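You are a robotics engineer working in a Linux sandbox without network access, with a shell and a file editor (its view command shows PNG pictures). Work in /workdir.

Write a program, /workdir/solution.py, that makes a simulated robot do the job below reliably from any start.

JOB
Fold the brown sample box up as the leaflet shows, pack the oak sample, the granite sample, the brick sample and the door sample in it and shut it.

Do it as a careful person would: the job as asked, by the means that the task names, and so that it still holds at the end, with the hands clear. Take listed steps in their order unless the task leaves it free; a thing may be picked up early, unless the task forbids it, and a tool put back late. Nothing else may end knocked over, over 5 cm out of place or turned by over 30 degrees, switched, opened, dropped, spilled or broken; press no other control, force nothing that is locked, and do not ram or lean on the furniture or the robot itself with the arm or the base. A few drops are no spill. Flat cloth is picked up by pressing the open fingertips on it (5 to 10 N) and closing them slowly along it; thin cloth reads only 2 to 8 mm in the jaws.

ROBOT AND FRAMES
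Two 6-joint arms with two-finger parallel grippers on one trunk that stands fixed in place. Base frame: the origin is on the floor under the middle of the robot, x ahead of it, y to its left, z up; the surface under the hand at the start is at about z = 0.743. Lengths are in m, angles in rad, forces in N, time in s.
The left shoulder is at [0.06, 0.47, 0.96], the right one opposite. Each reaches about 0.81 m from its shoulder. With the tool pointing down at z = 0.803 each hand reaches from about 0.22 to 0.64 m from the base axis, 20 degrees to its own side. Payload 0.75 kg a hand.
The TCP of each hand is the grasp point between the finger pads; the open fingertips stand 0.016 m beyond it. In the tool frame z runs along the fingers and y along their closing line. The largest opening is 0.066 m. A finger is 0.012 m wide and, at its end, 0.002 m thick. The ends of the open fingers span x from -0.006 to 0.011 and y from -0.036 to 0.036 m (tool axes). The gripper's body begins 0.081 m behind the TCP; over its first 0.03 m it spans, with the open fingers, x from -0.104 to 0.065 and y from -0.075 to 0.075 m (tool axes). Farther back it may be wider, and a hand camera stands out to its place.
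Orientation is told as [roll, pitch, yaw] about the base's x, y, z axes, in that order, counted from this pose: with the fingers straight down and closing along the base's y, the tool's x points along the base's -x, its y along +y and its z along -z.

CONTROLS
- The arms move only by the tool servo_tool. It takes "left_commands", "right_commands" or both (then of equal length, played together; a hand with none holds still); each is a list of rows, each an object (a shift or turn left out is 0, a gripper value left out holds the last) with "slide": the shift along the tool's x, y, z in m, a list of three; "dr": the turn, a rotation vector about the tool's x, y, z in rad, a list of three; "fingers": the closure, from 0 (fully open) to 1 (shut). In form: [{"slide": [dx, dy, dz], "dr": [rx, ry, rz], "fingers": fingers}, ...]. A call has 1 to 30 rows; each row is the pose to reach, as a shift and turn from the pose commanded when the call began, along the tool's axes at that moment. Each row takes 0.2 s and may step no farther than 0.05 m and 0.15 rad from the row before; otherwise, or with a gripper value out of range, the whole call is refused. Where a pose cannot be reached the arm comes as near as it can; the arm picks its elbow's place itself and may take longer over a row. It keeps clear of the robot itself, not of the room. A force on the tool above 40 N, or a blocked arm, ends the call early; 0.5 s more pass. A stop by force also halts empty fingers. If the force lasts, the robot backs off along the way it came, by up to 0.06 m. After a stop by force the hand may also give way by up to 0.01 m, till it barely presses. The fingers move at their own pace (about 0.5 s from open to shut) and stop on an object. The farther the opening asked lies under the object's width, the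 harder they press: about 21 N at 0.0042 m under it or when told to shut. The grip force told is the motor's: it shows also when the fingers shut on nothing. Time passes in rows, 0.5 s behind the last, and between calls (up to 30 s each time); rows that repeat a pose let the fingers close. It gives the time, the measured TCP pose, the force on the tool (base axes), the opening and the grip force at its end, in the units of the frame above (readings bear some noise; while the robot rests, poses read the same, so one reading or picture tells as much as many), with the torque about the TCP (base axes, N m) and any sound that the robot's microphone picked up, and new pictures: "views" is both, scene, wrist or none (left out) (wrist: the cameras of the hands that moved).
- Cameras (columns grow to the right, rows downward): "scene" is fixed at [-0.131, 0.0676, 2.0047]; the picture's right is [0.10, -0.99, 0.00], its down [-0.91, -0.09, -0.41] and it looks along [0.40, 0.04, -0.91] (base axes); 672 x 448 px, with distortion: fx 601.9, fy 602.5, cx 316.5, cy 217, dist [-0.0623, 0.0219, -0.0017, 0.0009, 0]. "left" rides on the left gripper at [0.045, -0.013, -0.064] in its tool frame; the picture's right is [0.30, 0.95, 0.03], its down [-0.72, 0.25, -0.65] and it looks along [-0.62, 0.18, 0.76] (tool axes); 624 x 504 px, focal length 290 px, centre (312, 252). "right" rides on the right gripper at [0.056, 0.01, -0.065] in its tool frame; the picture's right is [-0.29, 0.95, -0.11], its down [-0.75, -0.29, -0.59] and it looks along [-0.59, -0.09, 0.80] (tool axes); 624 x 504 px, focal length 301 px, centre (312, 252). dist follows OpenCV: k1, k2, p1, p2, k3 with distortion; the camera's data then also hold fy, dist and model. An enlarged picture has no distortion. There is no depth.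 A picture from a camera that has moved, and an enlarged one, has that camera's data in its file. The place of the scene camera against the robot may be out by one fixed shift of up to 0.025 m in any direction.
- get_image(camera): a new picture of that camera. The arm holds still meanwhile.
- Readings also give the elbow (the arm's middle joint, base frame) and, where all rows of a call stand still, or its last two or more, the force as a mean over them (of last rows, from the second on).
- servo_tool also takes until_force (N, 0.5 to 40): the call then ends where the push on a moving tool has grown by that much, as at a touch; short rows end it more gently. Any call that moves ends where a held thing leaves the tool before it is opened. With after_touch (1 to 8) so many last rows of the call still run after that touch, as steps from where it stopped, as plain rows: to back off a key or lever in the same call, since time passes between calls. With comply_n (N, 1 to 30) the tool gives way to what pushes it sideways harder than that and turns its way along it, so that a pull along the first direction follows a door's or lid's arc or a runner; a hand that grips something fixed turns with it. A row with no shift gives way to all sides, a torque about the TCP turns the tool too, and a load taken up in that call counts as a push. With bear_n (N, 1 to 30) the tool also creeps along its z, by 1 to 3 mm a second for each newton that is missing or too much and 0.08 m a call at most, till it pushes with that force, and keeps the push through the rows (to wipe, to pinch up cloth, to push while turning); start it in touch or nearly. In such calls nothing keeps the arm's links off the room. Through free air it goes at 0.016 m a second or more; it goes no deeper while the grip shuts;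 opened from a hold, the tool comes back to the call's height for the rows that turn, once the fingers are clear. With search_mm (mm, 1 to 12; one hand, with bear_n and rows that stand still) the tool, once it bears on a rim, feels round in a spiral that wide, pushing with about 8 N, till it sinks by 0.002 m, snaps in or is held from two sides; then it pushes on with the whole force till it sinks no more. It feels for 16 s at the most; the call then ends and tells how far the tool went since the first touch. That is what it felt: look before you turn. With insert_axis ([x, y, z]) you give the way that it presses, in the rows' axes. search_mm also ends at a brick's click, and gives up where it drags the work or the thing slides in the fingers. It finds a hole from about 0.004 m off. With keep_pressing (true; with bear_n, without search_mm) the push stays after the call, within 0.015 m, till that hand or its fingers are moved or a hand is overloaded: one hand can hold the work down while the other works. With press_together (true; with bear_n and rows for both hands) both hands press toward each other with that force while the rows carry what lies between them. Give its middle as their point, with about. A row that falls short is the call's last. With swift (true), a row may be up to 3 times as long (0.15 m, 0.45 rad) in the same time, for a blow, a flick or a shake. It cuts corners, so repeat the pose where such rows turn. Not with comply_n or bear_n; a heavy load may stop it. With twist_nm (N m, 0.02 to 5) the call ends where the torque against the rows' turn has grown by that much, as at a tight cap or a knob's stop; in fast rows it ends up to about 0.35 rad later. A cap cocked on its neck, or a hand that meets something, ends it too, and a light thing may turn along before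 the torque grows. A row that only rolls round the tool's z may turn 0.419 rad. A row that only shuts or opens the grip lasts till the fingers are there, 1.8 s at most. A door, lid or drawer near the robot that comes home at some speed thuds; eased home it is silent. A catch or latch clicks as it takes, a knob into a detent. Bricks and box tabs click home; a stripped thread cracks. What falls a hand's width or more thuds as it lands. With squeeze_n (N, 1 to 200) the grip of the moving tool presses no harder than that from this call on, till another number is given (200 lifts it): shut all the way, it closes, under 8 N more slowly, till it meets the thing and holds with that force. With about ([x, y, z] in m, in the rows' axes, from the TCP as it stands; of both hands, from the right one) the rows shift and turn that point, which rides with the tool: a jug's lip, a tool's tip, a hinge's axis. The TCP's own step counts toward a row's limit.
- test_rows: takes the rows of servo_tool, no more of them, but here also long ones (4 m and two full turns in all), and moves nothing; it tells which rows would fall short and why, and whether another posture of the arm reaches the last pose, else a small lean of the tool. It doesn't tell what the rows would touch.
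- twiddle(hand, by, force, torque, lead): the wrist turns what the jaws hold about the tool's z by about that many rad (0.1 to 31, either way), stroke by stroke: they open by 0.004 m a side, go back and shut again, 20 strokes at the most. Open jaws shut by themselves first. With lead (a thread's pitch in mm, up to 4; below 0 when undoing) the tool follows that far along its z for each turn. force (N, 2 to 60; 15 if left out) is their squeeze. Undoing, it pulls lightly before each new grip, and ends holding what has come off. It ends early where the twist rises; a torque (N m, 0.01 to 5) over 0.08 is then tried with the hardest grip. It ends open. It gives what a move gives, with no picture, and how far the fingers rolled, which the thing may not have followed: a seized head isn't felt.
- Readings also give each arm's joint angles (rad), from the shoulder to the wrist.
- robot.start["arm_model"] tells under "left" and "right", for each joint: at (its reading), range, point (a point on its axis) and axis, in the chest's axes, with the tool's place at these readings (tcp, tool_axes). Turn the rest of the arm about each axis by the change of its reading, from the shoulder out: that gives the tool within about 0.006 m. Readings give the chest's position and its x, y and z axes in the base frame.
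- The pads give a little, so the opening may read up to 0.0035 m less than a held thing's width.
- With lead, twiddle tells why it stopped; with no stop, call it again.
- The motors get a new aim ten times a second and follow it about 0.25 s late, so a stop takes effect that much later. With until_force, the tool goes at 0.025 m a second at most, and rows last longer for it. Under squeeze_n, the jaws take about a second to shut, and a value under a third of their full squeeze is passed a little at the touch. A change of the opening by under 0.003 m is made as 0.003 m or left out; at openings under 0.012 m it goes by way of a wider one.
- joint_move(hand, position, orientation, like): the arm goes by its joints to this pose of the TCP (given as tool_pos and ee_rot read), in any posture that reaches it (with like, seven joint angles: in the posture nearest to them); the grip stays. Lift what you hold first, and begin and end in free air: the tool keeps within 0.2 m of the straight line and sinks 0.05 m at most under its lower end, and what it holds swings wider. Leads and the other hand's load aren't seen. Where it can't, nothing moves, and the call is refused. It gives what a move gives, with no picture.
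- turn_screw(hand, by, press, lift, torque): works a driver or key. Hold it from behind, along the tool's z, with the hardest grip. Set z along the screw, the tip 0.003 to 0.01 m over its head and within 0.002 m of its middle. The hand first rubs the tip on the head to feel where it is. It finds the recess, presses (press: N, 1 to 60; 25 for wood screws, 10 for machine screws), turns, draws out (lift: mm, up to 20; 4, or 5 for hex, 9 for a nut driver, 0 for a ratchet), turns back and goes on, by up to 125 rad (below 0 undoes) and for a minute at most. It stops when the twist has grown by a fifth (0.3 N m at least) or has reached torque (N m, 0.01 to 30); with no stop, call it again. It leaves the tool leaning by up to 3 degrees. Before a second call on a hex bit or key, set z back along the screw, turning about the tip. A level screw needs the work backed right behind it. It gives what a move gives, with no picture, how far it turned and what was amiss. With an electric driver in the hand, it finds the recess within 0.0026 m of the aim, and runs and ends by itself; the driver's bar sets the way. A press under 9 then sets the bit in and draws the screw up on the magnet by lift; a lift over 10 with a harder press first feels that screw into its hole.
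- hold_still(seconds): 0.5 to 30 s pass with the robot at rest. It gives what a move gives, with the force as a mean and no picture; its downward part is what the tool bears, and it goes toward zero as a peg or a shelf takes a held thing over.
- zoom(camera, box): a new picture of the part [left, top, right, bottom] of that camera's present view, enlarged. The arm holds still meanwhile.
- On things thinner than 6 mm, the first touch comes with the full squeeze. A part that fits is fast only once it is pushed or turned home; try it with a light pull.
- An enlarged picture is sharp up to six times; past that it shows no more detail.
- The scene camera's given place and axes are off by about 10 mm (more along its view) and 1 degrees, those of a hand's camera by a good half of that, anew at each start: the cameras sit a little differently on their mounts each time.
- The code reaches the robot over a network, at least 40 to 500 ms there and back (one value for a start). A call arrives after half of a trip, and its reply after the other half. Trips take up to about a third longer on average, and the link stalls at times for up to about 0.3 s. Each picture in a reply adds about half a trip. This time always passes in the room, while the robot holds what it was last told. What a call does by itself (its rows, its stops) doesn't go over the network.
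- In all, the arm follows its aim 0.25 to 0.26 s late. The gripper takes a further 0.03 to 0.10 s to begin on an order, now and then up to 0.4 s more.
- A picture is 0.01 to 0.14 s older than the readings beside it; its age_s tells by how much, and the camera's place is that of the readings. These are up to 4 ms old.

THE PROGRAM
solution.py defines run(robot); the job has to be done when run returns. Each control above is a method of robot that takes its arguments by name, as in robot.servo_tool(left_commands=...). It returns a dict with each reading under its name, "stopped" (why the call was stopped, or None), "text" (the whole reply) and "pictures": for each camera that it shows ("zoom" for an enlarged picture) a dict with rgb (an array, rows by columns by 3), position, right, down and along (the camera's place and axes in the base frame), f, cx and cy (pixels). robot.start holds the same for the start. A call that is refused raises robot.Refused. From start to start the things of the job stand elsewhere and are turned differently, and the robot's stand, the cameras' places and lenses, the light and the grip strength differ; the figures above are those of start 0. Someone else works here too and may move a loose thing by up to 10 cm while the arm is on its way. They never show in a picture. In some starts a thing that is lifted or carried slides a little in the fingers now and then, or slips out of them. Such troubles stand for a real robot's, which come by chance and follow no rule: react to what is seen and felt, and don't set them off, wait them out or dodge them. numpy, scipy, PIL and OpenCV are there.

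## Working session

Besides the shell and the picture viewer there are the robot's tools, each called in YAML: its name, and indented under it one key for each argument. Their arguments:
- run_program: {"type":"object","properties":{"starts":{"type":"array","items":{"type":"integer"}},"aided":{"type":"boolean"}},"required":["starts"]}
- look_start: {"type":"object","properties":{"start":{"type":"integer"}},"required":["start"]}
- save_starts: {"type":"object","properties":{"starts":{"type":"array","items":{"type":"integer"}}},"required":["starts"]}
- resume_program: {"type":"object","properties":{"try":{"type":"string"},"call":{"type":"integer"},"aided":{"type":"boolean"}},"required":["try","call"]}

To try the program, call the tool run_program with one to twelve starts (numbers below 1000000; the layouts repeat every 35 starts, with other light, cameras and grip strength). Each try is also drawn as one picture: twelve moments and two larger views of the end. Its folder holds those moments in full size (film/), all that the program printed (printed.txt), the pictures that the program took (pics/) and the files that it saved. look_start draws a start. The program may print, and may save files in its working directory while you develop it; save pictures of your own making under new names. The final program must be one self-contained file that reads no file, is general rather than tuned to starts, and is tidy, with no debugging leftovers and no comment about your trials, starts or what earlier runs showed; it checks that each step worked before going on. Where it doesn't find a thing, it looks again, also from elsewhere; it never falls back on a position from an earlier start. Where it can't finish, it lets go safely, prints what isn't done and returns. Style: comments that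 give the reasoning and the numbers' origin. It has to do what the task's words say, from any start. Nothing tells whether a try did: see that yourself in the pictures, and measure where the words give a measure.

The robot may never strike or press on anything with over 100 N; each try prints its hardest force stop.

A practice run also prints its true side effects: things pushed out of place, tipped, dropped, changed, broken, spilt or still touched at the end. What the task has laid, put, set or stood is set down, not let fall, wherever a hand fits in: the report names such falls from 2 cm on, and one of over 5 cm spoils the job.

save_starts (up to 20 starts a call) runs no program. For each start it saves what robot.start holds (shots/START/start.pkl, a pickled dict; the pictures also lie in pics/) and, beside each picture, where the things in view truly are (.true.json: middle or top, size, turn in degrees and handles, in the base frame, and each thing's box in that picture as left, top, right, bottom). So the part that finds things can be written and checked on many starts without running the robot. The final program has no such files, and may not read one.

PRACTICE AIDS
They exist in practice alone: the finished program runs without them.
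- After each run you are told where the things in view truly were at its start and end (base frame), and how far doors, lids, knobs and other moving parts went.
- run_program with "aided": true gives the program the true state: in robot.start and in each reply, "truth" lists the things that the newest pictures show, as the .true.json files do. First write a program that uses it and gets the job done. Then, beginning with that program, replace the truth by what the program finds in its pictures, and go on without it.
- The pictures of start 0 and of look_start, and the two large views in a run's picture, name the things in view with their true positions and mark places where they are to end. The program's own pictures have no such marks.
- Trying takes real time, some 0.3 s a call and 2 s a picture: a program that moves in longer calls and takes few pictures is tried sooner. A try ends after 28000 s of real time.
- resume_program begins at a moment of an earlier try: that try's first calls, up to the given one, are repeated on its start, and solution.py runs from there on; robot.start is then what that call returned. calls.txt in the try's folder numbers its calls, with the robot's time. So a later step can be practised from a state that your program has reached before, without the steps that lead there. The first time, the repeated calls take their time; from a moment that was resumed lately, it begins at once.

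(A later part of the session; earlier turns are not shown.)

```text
truly, parts that move: brown sample box inner wall turns from 90 (shut) to 0 (open) degrees: -0 at the start, -0.1 to 108.1 on the way, 96.5 at the end; brown sample box wall top turns from 90 (shut) to 0 (open) degrees: -0 at the start, -0 to 98.5 on the way, 82.7 at the end; brown sample box front wall turns from 90 (shut) to 0 (open) degrees: -0 at the start, -0.2 to 90.6 on the way, 89.5 at the end; brown sample box right side turns from 90 (shut) to 0 (open) degrees: 0 at the start, 0 to 145.4 on the way, 89.7 at the end; brown sample box right front ear turns from 90 (shut) to 0 (open) degrees: -0 at the start, -21.2 to 139.9 on the way, 89.6 at the end; brown sample box back wall turns from 90 (shut) to 0 (open) degrees: -0 at the start, -20.7 to 90.5 on the way, 87.8 at the end; brown sample box right back ear turns from 90 (shut) to 0 (open) degrees: 0 at the start, -21.5 to 148.5 on the way, 89.5 at the end; brown sample box lid turns from 90 (shut) to 0 (open) degrees: 0 at the start, -10.6 to 94.3 on the way, 94.3 at the end
Setback while trying to fold the far side: stopped in row 1 (left hand): the force on the tool passed its limit at 40 N (the readings are from after the stop); the commanded pose is now the measured one.
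Setback while trying to pack sample 3 of 4: stopped in row 7 (left hand): the held thing left the tool; the commanded pose is now the measured one.
Setback while trying to pack sample 4 of 4: a sample is no longer where it was.
The box is folded, packed and shut.

start 165: the program ran to its end; ended at 2955 s after 1090 calls; force stops 0; side effects: none; picture: runs/088_start165/film.png
truly, at the start (base frame, m): brown sample box middle [0.35, 0.141, 0.749], turned 6.0 degrees; oak sample middle [0.516, -0.226, 0.759], turned 62.0 degrees; brown sample box inside top [0.35, 0.143, 0.75], turned 6.0 degrees; granite sample middle [0.405, -0.29, 0.758], turned -122.0 degrees; brick sample middle [0.568, -0.101, 0.757], turned -88.0 degrees; door sample middle [0.46, -0.12, 0.756], turned -152.0 degrees; brown sample box left front ear middle [0.237, 0.022, 0.749], turned to -0.0 degrees (shut 90.0, open 0.0); brown sample box left side middle [0.226, 0.129, 0.749], turned to 0.0 degrees (shut 90.0, open 0.0); brown sample box front wall middle [0.361, 0.033, 0.749], turned to -0.0 degrees (shut 90.0, open 0.0); brown sample box wall top middle [0.364, 0.002, 0.749], turned to -0.0 degrees (shut 90.0, open 0.0); brown sample box inner wall middle [0.367, -0.028, 0.749], turned to -0.0 degrees (shut 90.0, open 0.0); brown sample box left back ear middle [0.216, 0.236, 0.749], turned to 0.0 degrees (shut 90.0, open 0.0); brown sample box back wall middle [0.339, 0.25, 0.749], turned to -0.0 degrees (shut 90.0, open 0.0); brown sample box right front ear middle [0.484, 0.047, 0.749], turned to -0.0 degrees (shut 90.0, open 0.0); brown sample box right side middle [0.473, 0.154, 0.749], turned to 0.0 degrees (shut 90.0, open 0.0); brown sample box right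 back ear middle [0.462, 0.261, 0.749], turned to 0.0 degrees (shut 90.0, open 0.0)
truly, at the end (base frame, m): brown sample box middle [0.377, 0.238, 0.749], turned 14.0 degrees; brown sample box back wall middle [0.356, 0.318, 0.777], turned to 87.8 degrees (shut 90.0, open 0.0); brown sample box left back ear middle [0.292, 0.298, 0.777], turned to 89.5 degrees (shut 90.0, open 0.0); brown sample box lid middle [0.375, 0.245, 0.801], turned to 94.3 degrees (shut 90.0, open 0.0); brown sample box left lid wing middle [0.287, 0.22, 0.78], turned to 92.0 degrees (shut 90.0, open 0.0); brown sample box left side middle [0.283, 0.214, 0.777], turned to 89.7 degrees (shut 90.0, open 0.0); brown sample box right side middle [0.47, 0.262, 0.777], turned to 89.7 degrees (shut 90.0, open 0.0); brown sample box wall top middle [0.396, 0.162, 0.804], turned to 83.6 degrees (shut 90.0, open 0.0); brown sample box lid flap middle [0.394, 0.17, 0.775], turned to 85.5 degrees (shut 90.0, open 0.0); brown sample box inner wall middle [0.395, 0.166, 0.778], turned to 95.6 degrees (shut 90.0, open 0.0); brown sample box left front ear middle [0.331, 0.146, 0.777], turned to 89.6 degrees (shut 90.0, open 0.0); brown sample box front wall middle [0.397, 0.159, 0.777], turned to 89.5 degrees (shut 90.0, open 0.0); leaflet middle [0.622, 0.289, 0.88], turned -74.0 degrees; humidity dial middle [0.316, 0.767, 0.738], turned to 63.9 degrees (shut 0.0, open 180.0)
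truly, parts that move: brown sample box left front ear turns from 90 (shut) to 0 (open) degrees: -0 at the start, -20 to 141 on the way, 89.6 at the end; brown sample box left side turns from 90 (shut) to 0 (open) degrees: 0 at the start, 0 to 145 on the way, 89.7 at the end; brown sample box front wall turns from 90 (shut) to 0 (open) degrees: -0 at the start, -0 to 90.6 on the way, 89.5 at the end; brown sample box wall top turns from 90 (shut) to 0 (open) degrees: -0 at the start, -0 to 97.8 on the way, 83.6 at the end; brown sample box inner wall turns from 90 (shut) to 0 (open) degrees: -0 at the start, -0 to 108 on the way, 95.6 at the end; brown sample box left back ear turns from 90 (shut) to 0 (open) degrees: 0 at the start, -11.1 to 149 on the way, 89.5 at the end; brown sample box back wall turns from 90 (shut) to 0 (open) degrees: -0 at the start, -37.7 to 90.5 on the way, 87.8 at the end; brown sample box right front ear turns from 90 (shut) to 0 (open) degrees: -0 at the start, -18 to 141.1 on the way, 89.6 at the end
Setback while trying to pack sample 1 of 4: the fingers have not got hold of a sample.
The box is folded, packed and shut.

start 170: the program ran to its end; ended at 2418 s after 951 calls; force stops 0; side effects: none; picture: runs/088_start170/film.png
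truly, at the start (base frame, m): brown sample box middle [0.486, 0.172, 0.746], turned -11.0 degrees; oak sample middle [0.555, -0.172, 0.755], turned -116.0 degrees; brown sample box inside top [0.486, 0.174, 0.748], turned -11.0 degrees; granite sample middle [0.48, -0.077, 0.755], turned -155.0 degrees; brick sample middle [0.383, -0.135, 0.754], turned -47.0 degrees; door sample middle [0.267, -0.035, 0.754], turned 151.0 degrees; brown sample box left side middle [0.364, 0.196, 0.746], turned to 0.0 degrees (shut 90.0, open 0.0); brown sample box left front ear middle [0.344, 0.09, 0.746], turned to -0.0 degrees (shut 90.0, open 0.0); brown sample box left back ear middle [0.385, 0.301, 0.746], turned to 0.0 degrees (shut 90.0, open 0.0); brown sample box inner wall middle [0.453, 0.004, 0.746], turned to -0.0 degrees (shut 90.0, open 0.0); brown sample box wall top middle [0.459, 0.034, 0.746], turned to -0.0 degrees (shut 90.0, open 0.0); brown sample box front wall middle [0.465, 0.065, 0.746], turned to -0.0 degrees (shut 90.0, open 0.0); brown sample box back wall middle [0.507, 0.279, 0.746], turned to -0.0 degrees (shut 90.0, open 0.0); brown sample box left lid wing middle [0.416, 0.406, 0.746], turned to 0.0 degrees (shut 90.0, open 0.0); brown sample box right side middle [0.608, 0.148, 0.746], turned to 0.0 degrees (shut 90.0, open 0.0); brown sample box lid middle [0.527, 0.381, 0.746], turned to -0.0 degrees (shut 90.0, open 0.0)
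truly, at the end (base frame, m): brown sample box left lid wing middle [0.373, 0.272, 0.777], turned to 94.2 degrees (shut 90.0, open 0.0); brown sample box left side middle [0.366, 0.27, 0.774], turned to 89.7 degrees (shut 90.0, open 0.0); brown sample box back wall middle [0.482, 0.321, 0.774], turned to 87.9 degrees (shut 90.0, open 0.0); brown sample box lid middle [0.46, 0.249, 0.798], turned to 94.6 degrees (shut 90.0, open 0.0); brown sample box wall top middle [0.436, 0.167, 0.802], turned to 84.1 degrees (shut 90.0, open 0.0); air scrubber switch middle [0.258, -0.325, 0.617], turned to -0.0 degrees (shut 0.0, open 50.0); brown sample box lid flap middle [0.438, 0.175, 0.772], turned to 85.2 degrees (shut 90.0, open 0.0); brown sample box inner wall middle [0.437, 0.17, 0.775], turned to 95.1 degrees (shut 90.0, open 0.0); brown sample box front wall middle [0.435, 0.164, 0.774], turned to 89.5 degrees (shut 90.0, open 0.0); brown sample box right lid wing middle [0.544, 0.221, 0.777], turned to 99.1 degrees (shut 90.0, open 0.0); brown sample box right side middle [0.551, 0.214, 0.774], turned to 89.7 degrees (shut 90.0, open 0.0)
truly, parts that move: brown sample box left side turns from 90 (shut) to 0 (open) degrees: 0 at the start, 0 to 145.1 on the way, 89.7 at the end; brown sample box left front ear turns from 90 (shut) to 0 (open) degrees: -0 at the start, -20.5 to 140.9 on the way, 89.6 at the end; brown sample box left back ear turns from 90 (shut) to 0 (open) degrees: 0 at the start, -9 to 148.1 on the way, 89.7 at the end; brown sample box inner wall turns from 90 (shut) to 0 (open) degrees: -0 at the start, -0 to 107.7 on the way, 95.1 at the end; brown sample box wall top turns from 90 (shut) to 0 (open) degrees: -0 at the start, -0 to 98.4 on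 the way, 84.1 at the end; brown sample box front wall turns from 90 (shut) to 0 (open) degrees: -0 at the start, -0.8 to 90.5 on the way, 89.5 at the end; brown sample box back wall turns from 90 (shut) to 0 (open) degrees: -0 at the start, -2 to 90.5 on the way, 87.9 at the end; brown sample box left lid wing turns from 90 (shut) to 0 (open) degrees: 0 at the start, 0 to 158.9 on the way, 94.2 at the end
The box is folded, packed and shut.

start 153: the program ran to its end; ended at 2747 s after 1091 calls; force stops 1, the hardest at 40 N; side effects: none; picture: runs/088_start153/film.png
truly, at the start (base frame, m): brown sample box middle [0.398, 0.283, 0.744], turned -17.0 degrees; oak sample middle [0.333, -0.114, 0.755], turned 141.0 degrees; brown sample box inside top [0.399, 0.285, 0.746], turned -17.0 degrees; granite sample middle [0.502, 0.044, 0.753], turned 172.0 degrees; brick sample middle [0.421, -0.004, 0.754], turned -84.0 degrees; door sample middle [0.515, -0.054, 0.752], turned 80.0 degrees; brown sample box front wall middle [0.366, 0.179, 0.744], turned to -0.0 degrees (shut 90.0, open 0.0); brown sample box wall top middle [0.357, 0.149, 0.744], turned to -0.0 degrees (shut 90.0, open 0.0); brown sample box inner wall middle [0.348, 0.12, 0.744], turned to -0.0 degrees (shut 90.0, open 0.0); brown sample box left front ear middle [0.248, 0.217, 0.744], turned to -0.0 degrees (shut 90.0, open 0.0); brown sample box left side middle [0.279, 0.32, 0.744], turned to 0.0 degrees (shut 90.0, open 0.0); brown sample box right front ear middle [0.485, 0.144, 0.744], turned to -0.0 degrees (shut 90.0, open 0.0); brown sample box right side middle [0.517, 0.246, 0.744], turned to 0.0 degrees (shut 90.0, open 0.0); brown sample box back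 wall middle [0.43, 0.387, 0.744], turned to -0.0 degrees (shut 90.0, open 0.0); brown sample box left back ear middle [0.311, 0.422, 0.744], turned to 0.0 degrees (shut 90.0, open 0.0); brown sample box right back ear middle [0.548, 0.349, 0.744], turned to 0.0 degrees (shut 90.0, open 0.0)
truly, at the end (base frame, m): brown sample box middle [0.401, 0.281, 0.744], turned 15.0 degrees; brown sample box left back ear middle [0.315, 0.339, 0.772], turned to 89.5 degrees (shut 90.0, open 0.0); brown sample box back wall middle [0.379, 0.361, 0.772], turned to 87.9 degrees (shut 90.0, open 0.0); brown sample box lid middle [0.399, 0.288, 0.796], turned to 94.5 degrees (shut 90.0, open 0.0); brown sample box left lid wing middle [0.312, 0.262, 0.775], turned to 91.9 degrees (shut 90.0, open 0.0); brown sample box left side middle [0.308, 0.256, 0.772], turned to 89.7 degrees (shut 90.0, open 0.0); brown sample box right side middle [0.494, 0.307, 0.772], turned to 89.7 degrees (shut 90.0, open 0.0); brown sample box wall top middle [0.422, 0.206, 0.8], turned to 82.3 degrees (shut 90.0, open 0.0); brown sample box lid flap middle [0.419, 0.214, 0.77], turned to 85.4 degrees (shut 90.0, open 0.0); brown sample box inner wall middle [0.421, 0.209, 0.773], turned to 96.8 degrees (shut 90.0, open 0.0); brown sample box front wall middle [0.422, 0.203, 0.772], turned to 89.5 degrees (shut 90.0, open 0.0); air scrubber switch middle [0.529, -0.301, 0.615], turned to -0.0 degrees (shut 0.0, open 50.0)
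truly, parts that move: brown sample box front wall turns from 90 (shut) to 0 (open) degrees: -0 at the start, -0.2 to 90.6 on the way, 89.5 at the end; brown sample box wall top turns from 90 (shut) to 0 (open) degrees: -0 at the start, -0 to 97.4 on the way, 82.3 at the end; brown sample box inner wall turns from 90 (shut) to 0 (open) degrees: -0 at the start, -0.1 to 108.5 on the way, 96.8 at the end; brown sample box left front ear turns from 90 (shut) to 0 (open) degrees: -0 at the start, -22.6 to 141.3 on the way, 89.6 at the end; brown sample box left side turns from 90 (shut) to 0 (open) degrees: 0 at the start, 0 to 145.9 on the way, 89.7 at the end; brown sample box right front ear turns from 90 (shut) to 0 (open) degrees: -0 at the start, -22.9 to 141.1 on the way, 89.6 at the end; brown sample box right side turns from 90 (shut) to 0 (open) degrees: 0 at the start, 0 to 146 on the way, 89.7 at the end; brown sample box back wall turns from 90 (shut) to 0 (open) degrees: -0 at the start, -2.3 to 90.5 on the way, 87.9 at the end
Setback while trying to fold the near side: stopped in row 9 (left hand): the force on the tool passed its limit at 40 N (the readings are from after the stop); the commanded pose is now the measured one.
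Setback while trying to pack sample 1 of 4: stopped in row 5 (left hand): the held thing left the tool; the commanded pose is now the measured one.
The box is folded, packed and shut.

start 160: the program ran to its end; ended at 2668 s after 940 calls; force stops 0; side effects: none; picture: runs/088_start160/film.png
truly, at the start (base frame, m): brown sample box middle [0.416, 0.276, 0.748], turned -6.0 degrees; oak sample middle [0.59, -0.184, 0.758], turned 87.0 degrees; brown sample box inside top [0.416, 0.277, 0.75], turned -6.0 degrees; granite sample middle [0.553, 0.031, 0.757], turned -20.0 degrees; brick sample middle [0.358, -0.065, 0.757], turned -27.0 degrees; door sample middle [0.411, 0.03, 0.756], turned -19.0 degrees; brown sample box inner wall middle [0.399, 0.106, 0.748], turned to -0.0 degrees (shut 90.0, open 0.0); brown sample box wall top middle [0.402, 0.136, 0.748], turned to -0.0 degrees (shut 90.0, open 0.0); brown sample box left front ear middle [0.282, 0.181, 0.748], turned to -0.0 degrees (shut 90.0, open 0.0); brown sample box front wall middle [0.405, 0.167, 0.748], turned to -0.0 degrees (shut 90.0, open 0.0); brown sample box left side middle [0.292, 0.288, 0.748], turned to 0.0 degrees (shut 90.0, open 0.0); brown sample box right front ear middle [0.529, 0.157, 0.748], turned to -0.0 degrees (shut 90.0, open 0.0); brown sample box left back ear middle [0.303, 0.395, 0.748], turned to 0.0 degrees (shut 90.0, open 0.0); brown sample box back wall middle [0.427, 0.385, 0.748], turned to -0.0 degrees (shut 90.0, open 0.0); brown sample box right side middle [0.539, 0.264, 0.748], turned to 0.0 degrees (shut 90.0, open 0.0)
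truly, at the end (base frame, m): brown sample box middle [0.438, 0.244, 0.748], turned -9.0 degrees; oak sample middle [0.59, -0.184, 0.758], turned 87.0 degrees; brown sample box inside top [0.438, 0.245, 0.75], turned -9.0 degrees; granite sample middle [0.553, 0.031, 0.757], turned -20.0 degrees; brick sample middle [0.384, 0.018, 0.768], turned -31.0 degrees; door sample middle [0.409, 0.282, 0.759], turned 172.0 degrees; brown sample box wall top middle [0.426, 0.166, 0.804], turned to 81.5 degrees (shut 90.0, open 0.0); brown sample box front wall middle [0.426, 0.163, 0.776], turned to 89.5 degrees (shut 90.0, open 0.0); brown sample box inner wall middle [0.427, 0.17, 0.777], turned to 97.6 degrees (shut 90.0, open 0.0); brown sample box left side middle [0.342, 0.259, 0.776], turned to 89.3 degrees (shut 90.0, open 0.0); brown sample box right side middle [0.534, 0.229, 0.776], turned to 88.8 degrees (shut 90.0, open 0.0); brown sample box left back ear middle [0.384, 0.334, 0.776], turned to 84.6 degrees (shut 90.0, open 0.0); brown sample box right back ear middle [0.517, 0.312, 0.776], turned to 86.6 degrees (shut 90.0, open 0.0); brown sample box back wall middle [0.454, 0.347, 0.764], turned to 34.0 degrees (shut 90.0, open 0.0); air scrubber switch middle [0.443, -0.359, 0.619], turned to -0.0 degrees (shut 0.0, open 50.0); brown sample box left lid wing middle [0.376, 0.439, 0.841], turned to 91.3 degrees (shut 90.0, open 0.0)
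truly, parts that move: brown sample box inner wall turns from 90 (shut) to 0 (open) degrees: -0 at the start, -0 to 107.7 on the way, 97.6 at the end; brown sample box wall top turns from 90 (shut) to 0 (open) degrees: -0 at the start, -0 to 98.1 on the way, 81.5 at the end; brown sample box left front ear turns from 90 (shut) to 0 (open) degrees: -0 at the start, -21.6 to 139.3 on the way, 89.6 at the end; brown sample box front wall turns from 90 (shut) to 0 (open) degrees: -0 at the start, -0 to 90.6 on the way, 89.5 at the end; brown sample box left side turns from 90 (shut) to 0 (open) degrees: 0 at the start, 0 to 145.5 on the way, 89.3 at the end; brown sample box right front ear turns from 90 (shut) to 0 (open) degrees: -0 at the start, -21.6 to 141.3 on the way, 89.6 at the end; brown sample box left back ear turns from 90 (shut) to 0 (open) degrees: 0 at the start, -21.9 to 149.9 on the way, 84.6 at the end; brown sample box back wall turns from 90 (shut) to 0 (open) degrees: -0 at the start, -2 to 87.3 on the way, 34 at the end
Setback while trying to pack sample 2 of 4: the fingers have not got hold of a sample.
Setback while trying to pack sample 2 of 4: a sample is no longer where it was.
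Setback while trying to pack sample 2 of 4: a sample is no longer where it was.
Setback while trying to pack sample 2 of 4: a sample is no longer where it was.
Setback while trying to pack sample 2 of 4: a sample is no longer where it was.
Setback while trying to pack sample 2 of 4: a sample is no longer where it was.
Gave up, because a sample is no longer where it was.  Not done: pack sample 2 of 4, pack sample 3 of 4, pack sample 4 of 4, shut the lid, take the hands away.

start 141: the program ran to its end; ended at 2765 s after 1138 calls; force stops 1, the hardest at 40 N; side effects: none; picture: runs/088_start141/film.png
truly, at the start (base frame, m): brown sample box middle [0.473, 0.166, 0.732], turned -17.0 degrees; oak sample middle [0.427, -0.122, 0.741], turned 47.0 degrees; brown sample box inside top [0.473, 0.167, 0.734], turned -17.0 degrees; granite sample middle [0.522, -0.228, 0.741], turned -84.0 degrees; brick sample middle [0.351, -0.209, 0.74], turned -66.0 degrees; door sample middle [0.569, -0.08, 0.739], turned 177.0 degrees; brown sample box front wall middle [0.441, 0.061, 0.732], turned to -0.0 degrees (shut 90.0, open 0.0); brown sample box left front ear middle [0.323, 0.098, 0.732], turned to -0.0 degrees (shut 90.0, open 0.0); brown sample box left side middle [0.354, 0.201, 0.732], turned to 0.0 degrees (shut 90.0, open 0.0); brown sample box wall top middle [0.433, 0.031, 0.732], turned to -0.0 degrees (shut 90.0, open 0.0); brown sample box inner wall middle [0.424, 0.002, 0.732], turned to -0.0 degrees (shut 90.0, open 0.0); brown sample box back wall middle [0.504, 0.27, 0.732], turned to -0.0 degrees (shut 90.0, open 0.0); brown sample box left back ear middle [0.385, 0.304, 0.732], turned to 0.0 degrees (shut 90.0,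 open 0.0); brown sample box right front ear middle [0.561, 0.027, 0.732], turned to -0.0 degrees (shut 90.0, open 0.0); brown sample box right side middle [0.592, 0.13, 0.732], turned to 0.0 degrees (shut 90.0, open 0.0); brown sample box right back ear middle [0.623, 0.233, 0.732], turned to 0.0 degrees (shut 90.0, open 0.0)
truly, at the end (base frame, m): brown sample box left lid wing middle [0.377, 0.272, 0.763], turned to 96.2 degrees (shut 90.0, open 0.0); brown sample box left side middle [0.369, 0.27, 0.76], turned to 89.7 degrees (shut 90.0, open 0.0); brown sample box back wall middle [0.484, 0.324, 0.76], turned to 87.9 degrees (shut 90.0, open 0.0); brown sample box lid middle [0.464, 0.251, 0.784], turned to 94.5 degrees (shut 90.0, open 0.0); brown sample box wall top middle [0.442, 0.169, 0.787], turned to 86.3 degrees (shut 90.0, open 0.0); brown sample box lid flap middle [0.444, 0.177, 0.758], turned to 85.3 degrees (shut 90.0, open 0.0); brown sample box inner wall middle [0.443, 0.172, 0.761], turned to 92.9 degrees (shut 90.0, open 0.0); brown sample box front wall middle [0.441, 0.165, 0.76], turned to 89.5 degrees (shut 90.0, open 0.0); brown sample box right lid wing middle [0.549, 0.225, 0.763], turned to 99.2 degrees (shut 90.0, open 0.0); air scrubber switch middle [0.364, -0.451, 0.603], turned to -0.0 degrees (shut 0.0, open 50.0); brown sample box right side middle [0.556, 0.219, 0.76], turned to 89.7 degrees (shut 90.0, open 0.0)
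truly, parts that move: brown sample box front wall turns from 90 (shut) to 0 (open) degrees: -0 at the start, -0 to 90.9 on the way, 89.5 at the end; brown sample box left front ear turns from 90 (shut) to 0 (open) degrees: -0 at the start, -19.8 to 141.4 on the way, 89.6 at the end; brown sample box left side turns from 90 (shut) to 0 (open) degrees: 0 at the start, 0 to 144.9 on the way, 89.7 at the end; brown sample box wall top turns from 90 (shut) to 0 (open) degrees: -0 at the start, -0 to 97.7 on the way, 86.3 at the end; brown sample box inner wall turns from 90 (shut) to 0 (open) degrees: -0 at the start, -0 to 108 on the way, 92.9 at the end; brown sample box back wall turns from 90 (shut) to 0 (open) degrees: -0 at the start, -1.9 to 90.5 on the way, 87.9 at the end; brown sample box left back ear turns from 90 (shut) to 0 (open) degrees: 0 at the start, -20.1 to 150.1 on the way, 89.5 at the end; brown sample box right front ear turns from 90 (shut) to 0 (open) degrees: -0 at the start, -20.1 to 139.8 on the way, 89.6 at the end
Setback while trying to fold the near side: stopped in row 1 (left hand): the force on the tool passed its limit at 40 N (the readings are from after the stop); the commanded pose is now the measured one.
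The box is folded, packed and shut.

start 149: the program ran to its end; ended at 2785 s after 1083 calls; force stops 0; side effects: none; picture: runs/088_start149/film.png
truly, at the start (base frame, m): brown sample box middle [0.374, 0.169, 0.739], turned 12.0 degrees; oak sample middle [0.455, -0.081, 0.749], turned -154.0 degrees; brown sample box inside top [0.374, 0.17, 0.74], turned 12.0 degrees; granite sample middle [0.353, -0.097, 0.747], turned -83.0 degrees; brick sample middle [0.376, -0.216, 0.747], turned 25.0 degrees; door sample middle [0.602, -0.145, 0.746], turned 61.0 degrees; brown sample box left side middle [0.253, 0.143, 0.739], turned to 0.0 degrees (shut 90.0, open 0.0); brown sample box front wall middle [0.397, 0.062, 0.739], turned to -0.0 degrees (shut 90.0, open 0.0); brown sample box left front ear middle [0.276, 0.038, 0.739], turned to -0.0 degrees (shut 90.0, open 0.0); brown sample box wall top middle [0.404, 0.032, 0.739], turned to -0.0 degrees (shut 90.0, open 0.0); brown sample box inner wall middle [0.41, 0.002, 0.739], turned to -0.0 degrees (shut 90.0, open 0.0); brown sample box back wall middle [0.352, 0.276, 0.739], turned to -0.0 degrees (shut 90.0, open 0.0); brown sample box left back ear middle [0.231, 0.248, 0.739], turned to 0.0 degrees (shut 90.0, open 0.0); brown sample box right side middle [0.496, 0.195, 0.739], turned to 0.0 degrees (shut 90.0, open 0.0); brown sample box right front ear middle [0.518, 0.089, 0.739], turned to -0.0 degrees (shut 90.0, open 0.0); brown sample box right back ear middle [0.473, 0.3, 0.739], turned to 0.0 degrees (shut 90.0, open 0.0)
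truly, at the end (base frame, m): brown sample box middle [0.376, 0.262, 0.739], turned 16.0 degrees; brown sample box left back ear middle [0.289, 0.319, 0.767], turned to 89.5 degrees (shut 90.0, open 0.0); brown sample box back wall middle [0.353, 0.341, 0.767], turned to 87.8 degrees (shut 90.0, open 0.0); brown sample box lid middle [0.374, 0.269, 0.791], turned to 94.5 degrees (shut 90.0, open 0.0); brown sample box left lid wing middle [0.286, 0.241, 0.769], turned to 91.4 degrees (shut 90.0, open 0.0); brown sample box left side middle [0.283, 0.235, 0.767], turned to 89.7 degrees (shut 90.0, open 0.0); brown sample box right side middle [0.469, 0.289, 0.767], turned to 89.7 degrees (shut 90.0, open 0.0); brown sample box wall top middle [0.397, 0.186, 0.794], turned to 82.8 degrees (shut 90.0, open 0.0); brown sample box lid flap middle [0.395, 0.195, 0.765], turned to 85.3 degrees (shut 90.0, open 0.0); brown sample box inner wall middle [0.396, 0.19, 0.768], turned to 96.4 degrees (shut 90.0, open 0.0); brown sample box front wall middle [0.398, 0.183, 0.767], turned to 89.5 degrees (shut 90.0, open 0.0); air scrubber switch middle [0.507, -0.42, 0.61], turned to -0.0 degrees (shut 0.0, open 50.0)
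truly, parts that move: brown sample box left side turns from 90 (shut) to 0 (open) degrees: 0 at the start, 0 to 144.6 on the way, 89.7 at the end; brown sample box front wall turns from 90 (shut) to 0 (open) degrees: -0 at the start, -0.1 to 90.5 on the way, 89.5 at the end; brown sample box left front ear turns from 90 (shut) to 0 (open) degrees: -0 at the start, -18.9 to 141.6 on the way, 89.6 at the end; brown sample box wall top turns from 90 (shut) to 0 (open) degrees: -0 at the start, -0 to 97.4 on the way, 82.8 at the end; brown sample box inner wall turns from 90 (shut) to 0 (open) degrees: -0 at the start, -0 to 108.1 on the way, 96.4 at the end; brown sample box back wall turns from 90 (shut) to 0 (open) degrees: -0 at the start, -2.5 to 90.3 on the way, 87.8 at the end; brown sample box left back ear turns from 90 (shut) to 0 (open) degrees: 0 at the start, -19.2 to 148.3 on the way, 89.5 at the end; brown sample box right side turns from 90 (shut) to 0 (open) degrees: 0 at the start, 0 to 145.2 on the way, 89.7 at the end
Setback while trying to pack sample 4 of 4: the fingers have not got hold of a sample.
Setback while trying to pack sample 4 of 4: the fingers have not got hold of a sample.
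The box is folded, packed and shut.

start 152: the program ran to its end; ended at 682 s after 280 calls; force stops 0; side effects: none; picture: runs/088_start152/film.png
truly, at the start (base frame, m): brown sample box middle [0.375, 0.388, 0.732], turned 13.0 degrees; oak sample middle [0.322, 0.025, 0.741], turned -145.0 degrees; brown sample box inside top [0.374, 0.389, 0.734], turned 13.0 degrees; granite sample middle [0.509, 0.095, 0.741], turned -120.0 degrees; brick sample middle [0.425, 0.074, 0.74], turned 78.0 degrees; door sample middle [0.504, 0.001, 0.739], turned 82.0 degrees; brown sample box back wall middle [0.349, 0.494, 0.732], turned to -0.0 degrees (shut 90.0, open 0.0); brown sample box right side middle [0.495, 0.417, 0.732], turned to 0.0 degrees (shut 90.0, open 0.0); brown sample box right back ear middle [0.47, 0.521, 0.732], turned to 0.0 degrees (shut 90.0, open 0.0); brown sample box left side middle [0.254, 0.359, 0.732], turned to 0.0 degrees (shut 90.0, open 0.0); brown sample box front wall middle [0.4, 0.281, 0.732], turned to -0.0 degrees (shut 90.0, open 0.0); leaflet middle [0.613, 0.527, 0.863], turned -79.0 degrees; brown sample box left back ear middle [0.229, 0.464, 0.732], turned to 0.0 degrees (shut 90.0, open 0.0); brown sample box lid middle [0.325, 0.595, 0.732], turned to 0.0 degrees (shut 90.0, open 0.0); brown sample box wall top middle [0.407, 0.251, 0.732], turned to -0.0 degrees (shut 90.0, open 0.0); brown sample box right front ear middle [0.52, 0.312, 0.732], turned to -0.0 degrees (shut 90.0, open 0.0)
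truly, at the end (base frame, m): brown sample box middle [0.422, 0.345, 0.789], turned 33.0 degrees; oak sample middle [0.322, 0.025, 0.741], turned -145.0 degrees; brown sample box inside top [0.421, 0.346, 0.791], turned 33.0 degrees; granite sample middle [0.509, 0.095, 0.741], turned -120.0 degrees; brick sample middle [0.425, 0.074, 0.74], turned 78.0 degrees; door sample middle [0.504, 0.001, 0.739], turned 82.0 degrees; brown sample box left back ear middle [0.264, 0.361, 0.83], turned to 0.3 degrees (shut 90.0, open 0.0); brown sample box back wall middle [0.366, 0.431, 0.806], turned to -40.6 degrees (shut 90.0, open 0.0); brown sample box right back ear middle [0.458, 0.478, 0.85], turned to -9.2 degrees (shut 90.0, open 0.0); brown sample box left lid wing middle [0.216, 0.454, 0.77], turned to -0.6 degrees (shut 90.0, open 0.0); brown sample box left side middle [0.32, 0.276, 0.795], turned to 13.0 degrees (shut 90.0, open 0.0); brown sample box lid middle [0.312, 0.513, 0.771], turned to 3.0 degrees (shut 90.0, open 0.0); brown sample box right side middle [0.509, 0.391, 0.816], turned to 86.3 degrees (shut 90.0, open 0.0); brown sample box right lid wing middle [0.405, 0.577, 0.77], turned to -1.4 degrees (shut 90.0, open 0.0); brown sample box lid flap middle [0.261, 0.592, 0.74], turned to 0.6 degrees (shut 90.0, open 0.0); brown sample box left front ear middle [0.375, 0.19, 0.76], turned to 0.4 degrees (shut 90.0, open 0.0)
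truly, parts that move: brown sample box back wall turns from 90 (shut) to 0 (open) degrees: -0 at the start, -112.3 to 2.2 on the way, -40.6 at the end; brown sample box right side turns from 90 (shut) to 0 (open) degrees: 0 at the start, 0 to 145.7 on the way, 86.3 at the end; brown sample box right back ear turns from 90 (shut) to 0 (open) degrees: 0 at the start, -22.4 to 0 on the way, -9.2 at the end; brown sample box left side turns from 90 (shut) to 0 (open) degrees: 0 at the start, 0 to 43.2 on the way, 13 at the end; brown sample box front wall turns from 90 (shut) to 0 (open) degrees: -0 at the start, -0.2 to 2.2 on the way, 2.2 at the end; brown sample box left back ear turns from 90 (shut) to 0 (open) degrees: 0 at the start, 0 to 0.4 on the way, 0.3 at the end; brown sample box lid turns from 90 (shut) to 0 (open) degrees: 0 at the start, -9.5 to 3 on the way, 3 at the end; brown sample box wall top turns from 90 (shut) to 0 (open) degrees: -0 at the start, -0 to 1.8 on the way, 1.8 at the end
Setback while trying to fold the near side: the box does not look as it should.
Setback while trying to fold the near side: the box does not look as it should.
Setback while trying to fold the near side: the box does not look as it should.
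Setback while trying to fold the near side: the box does not look as it should.
Setback while trying to fold the near side: the box does not look as it should.
Setback while trying to fold the near side: the box does not look as it should.
Gave up, because the box does not look as it should.  Not done: fold the near side, fold the far front ear, fold the near front ear, raise the front wall, lock the inner wall, fold the far back ear, fold the near back ear, fold the back wall, fold the far wing, fold the near wing, fold the tuck, set the tray down, put the tray within reach, pack sample 1 of 4, pack sample 2 of 4, pack sample 3 of 4, pack sample 4 of 4, shut the lid, take the hands away.

start 156: the program ran to its end; ended at 3136 s after 1109 calls; force stops 0; side effects: none; picture: runs/088_start156/film.png
truly, at the start (base frame, m): brown sample box middle [0.362, 0.254, 0.739], turned 22.0 degrees; oak sample middle [0.519, -0.092, 0.748], turned -82.0 degrees; brown sample box inside top [0.361, 0.256, 0.74], turned 22.0 degrees; granite sample middle [0.418, -0.041, 0.747], turned 19.0 degrees; brick sample middle [0.307, 0.014, 0.747], turned 131.0 degrees; door sample middle [0.426, -0.123, 0.747], turned -36.0 degrees; brown sample box right back ear middle [0.436, 0.401, 0.739], turned to 0.0 degrees (shut 90.0, open 0.0); brown sample box right side middle [0.477, 0.302, 0.739], turned to 0.0 degrees (shut 90.0, open 0.0); leaflet middle [0.641, 0.427, 0.87], turned -75.0 degrees; brown sample box back wall middle [0.32, 0.355, 0.739], turned to -0.0 degrees (shut 90.0, open 0.0); brown sample box left front ear middle [0.288, 0.108, 0.739], turned to -0.0 degrees (shut 90.0, open 0.0); brown sample box inner wall middle [0.427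, 0.097, 0.739], turned to -0.0 degrees (shut 90.0, open 0.0); brown sample box right lid wing middle [0.384, 0.498, 0.739], turned to 0.0 degrees (shut 90.0, open 0.0); brown sample box wall top middle [0.415, 0.125, 0.739], turned to -0.0 degrees (shut 90.0, open 0.0); brown sample box right front ear middle [0.518, 0.202, 0.739], turned to -0.0 degrees (shut 90.0, open 0.0); brown sample box lid middle [0.281, 0.452, 0.739], turned to 0.0 degrees (shut 90.0, open 0.0)
truly, at the end (base frame, m): brown sample box middle [0.387, 0.264, 0.739], turned 15.0 degrees; brown sample box left back ear middle [0.302, 0.322, 0.766], turned to 90.6 degrees (shut 90.0, open 0.0); brown sample box back wall middle [0.366, 0.344, 0.766], turned to 87.9 degrees (shut 90.0, open 0.0); brown sample box lid middle [0.385, 0.271, 0.791], turned to 94.1 degrees (shut 90.0, open 0.0); brown sample box left lid wing middle [0.298, 0.245, 0.77], turned to 93.5 degrees (shut 90.0, open 0.0); brown sample box left side middle [0.294, 0.239, 0.766], turned to 89.7 degrees (shut 90.0, open 0.0); brown sample box right lid wing middle [0.472, 0.292, 0.77], turned to 96.6 degrees (shut 90.0, open 0.0); brown sample box right side middle [0.48, 0.289, 0.766], turned to 89.7 degrees (shut 90.0, open 0.0); brown sample box wall top middle [0.407, 0.189, 0.794], turned to 82.8 degrees (shut 90.0, open 0.0); brown sample box lid flap middle [0.405, 0.197, 0.765], turned to 85.8 degrees (shut 90.0, open 0.0); brown sample box inner wall middle [0.406, 0.192, 0.767], turned to 96.4 degrees (shut 90.0, open 0.0); brown sample box front wall middle [0.408, 0.185, 0.766], turned to 89.5 degrees (shut 90.0, open 0.0); leaflet middle [0.641, 0.427, 0.87], turned -75.0 degrees; air scrubber switch middle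 [0.527, -0.339, 0.609], turned to -0.0 degrees (shut 0.0, open 50.0)
truly, parts that move: brown sample box right back ear turns from 90 (shut) to 0 (open) degrees: 0 at the start, -23 to 148.7 on the way, 90.6 at the end; brown sample box right side turns from 90 (shut) to 0 (open) degrees: 0 at the start, 0 to 146 on the way, 89.7 at the end; brown sample box back wall turns from 90 (shut) to 0 (open) degrees: -0 at the start, -2 to 90.5 on the way, 87.9 at the end; brown sample box left front ear turns from 90 (shut) to 0 (open) degrees: -0 at the start, -21 to 140.5 on the way, 89.6 at the end; brown sample box inner wall turns from 90 (shut) to 0 (open) degrees: -0 at the start, -0 to 107.4 on the way, 96.4 at the end; brown sample box right lid wing turns from 90 (shut) to 0 (open) degrees: 0 at the start, 0 to 162.9 on the way, 96.6 at the end; brown sample box wall top turns from 90 (shut) to 0 (open) degrees: -0 at the start, -0 to 98.3 on the way, 82.8 at the end; brown sample box right front ear turns from 90 (shut) to 0 (open) degrees: -0 at the start, -22.7 to 140.6 on the way, 89.6 at the end
Setback while trying to pack sample 4 of 4: stopped in row 8 (left hand): the held thing left the tool; the commanded pose is now the measured one.
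The box is folded, packed and shut.

start 147: the program ran to its end; ended at 2459 s after 960 calls; force stops 0; side effects: none; picture: runs/088_start147/film.png
truly, at the start (base frame, m): brown sample box middle [0.439, 0.31, 0.739], turned 7.0 degrees; oak sample middle [0.417, -0.06, 0.748], turned -166.0 degrees; brown sample box inside top [0.438, 0.312, 0.74], turned 7.0 degrees; granite sample middle [0.258, -0.12, 0.748], turned -95.0 degrees; brick sample middle [0.321, -0.037, 0.747], turned 161.0 degrees; door sample middle [0.562, -0.124, 0.747], turned 103.0 degrees; brown sample box left side middle [0.315, 0.294, 0.739], turned to 0.0 degrees (shut 90.0, open 0.0); brown sample box back wall middle [0.424, 0.418, 0.739], turned to -0.0 degrees (shut 90.0, open 0.0); brown sample box left back ear middle [0.302, 0.401, 0.739], turned to 0.0 degrees (shut 90.0, open 0.0); brown sample box front wall middle [0.453, 0.202, 0.739], turned to -0.0 degrees (shut 90.0, open 0.0); brown sample box left front ear middle [0.33, 0.187, 0.739], turned to -0.0 degrees (shut 90.0, open 0.0); brown sample box wall top middle [0.457, 0.171, 0.739], turned to -0.0 degrees (shut 90.0, open 0.0); brown sample box right side middle [0.562, 0.326, 0.739], turned to 0.0 degrees (shut 90.0, open 0.0); brown sample box right back ear middle [0.548, 0.433, 0.739], turned to 0.0 degrees (shut 90.0, open 0.0); brown sample box inner wall middle [0.461, 0.141, 0.739], turned to -0.0 degrees (shut 90.0, open 0.0); brown sample box lid middle [0.411, 0.522, 0.739], turned to 0.0 degrees (shut 90.0, open 0.0)
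truly, at the end (base frame, m): brown sample box back wall middle [0.381, 0.36, 0.767], turned to 87.9 degrees (shut 90.0, open 0.0); brown sample box lid middle [0.399, 0.286, 0.791], turned to 94.4 degrees (shut 90.0, open 0.0); brown sample box wall top middle [0.419, 0.203, 0.794], turned to 85.4 degrees (shut 90.0, open 0.0); brown sample box right side middle [0.494, 0.302, 0.767], turned to 89.7 degrees (shut 90.0, open 0.0); brown sample box lid flap middle [0.417, 0.211, 0.765], turned to 85.4 degrees (shut 90.0, open 0.0); brown sample box inner wall middle [0.418, 0.207, 0.767], turned to 93.8 degrees (shut 90.0, open 0.0); brown sample box front wall middle [0.419, 0.2, 0.767], turned to 89.5 degrees (shut 90.0, open 0.0); air scrubber switch middle [0.394, -0.347, 0.61], turned to -0.0 degrees (shut 0.0, open 50.0)
truly, parts that move: brown sample box left side turns from 90 (shut) to 0 (open) degrees: 0 at the start, 0 to 145.1 on the way, 89.6 at the end; brown sample box back wall turns from 90 (shut) to 0 (open) degrees: -0 at the start, -2 to 90.8 on the way, 87.9 at the end; brown sample box left back ear turns from 90 (shut) to 0 (open) degrees: 0 at the start, -20.5 to 149.2 on the way, 89.5 at the end; brown sample box front wall turns from 90 (shut) to 0 (open) degrees: -0 at the start, -0 to 90.5 on the way, 89.5 at the end; brown sample box left front ear turns from 90 (shut) to 0 (open) degrees: -0 at the start, -20.3 to 140.2 on the way, 89.6 at the end; brown sample box wall top turns from 90 (shut) to 0 (open) degrees: -0 at the start, -0 to 97.5 on the way, 85.4 at the end; brown sample box right side turns from 90 (shut) to 0 (open) degrees: 0 at the start, 0 to 145.6 on the way, 89.7 at the end; brown sample box right back ear turns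 from 90 (shut) to 0 (open) degrees: 0 at the start, -22 to 147.3 on the way, 89.5 at the end
The box is folded, packed and shut.
```

```bash
cd /workdir && ls runs | tail -15 && wc -l src/*.py && cat runs/088_start158/printed.txt | tail -40
```

```text
087_start133
087_start135
087_start32
088_start141
088_start145
088_start147
088_start149
088_start152
088_start153
088_start156
088_start158
088_start160
088_start165
088_start168
088_start170
   121 src/p1_geometry.py
   233 src/p2_arm.py
   118 src/p3_things.py
   207 src/p4_vision.py
   189 src/p5_finding.py
   157 src/p6_room.py
   165 src/p7_bench.py
   193 src/p8_samples.py
   150 src/p9_placing.py
   297 src/pa_folding.py
    80 src/pb_packing.py
   173 src/pc_job.py
  2083 total
Setback while trying to pack sample 4 of 4: a sample was not found.
Setback while trying to pack sample 4 of 4: a sample was not found.
Setback while trying to pack sample 4 of 4: a sample was not found.
Setback while trying to pack sample 4 of 4: a sample was not found.
Setback while trying to pack sample 4 of 4: a sample was not found.
Setback while trying to pack sample 4 of 4: a sample was not found.
Gave up, because a sample was not found.  Not done: pack sample 4 of 4, shut the lid, take the hands away.
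```

save_starts:
  starts: [158,160,152]

```text
shots/158: start.pkl, pics/000_scene.true.json, pics/000_right.true.json, pics/000_left.true.json
shots/160: start.pkl, pics/000_scene.true.json, pics/000_right.true.json, pics/000_left.true.json
shots/152: start.pkl, pics/000_scene.true.json, pics/000_right.true.json, pics/000_left.true.json
```

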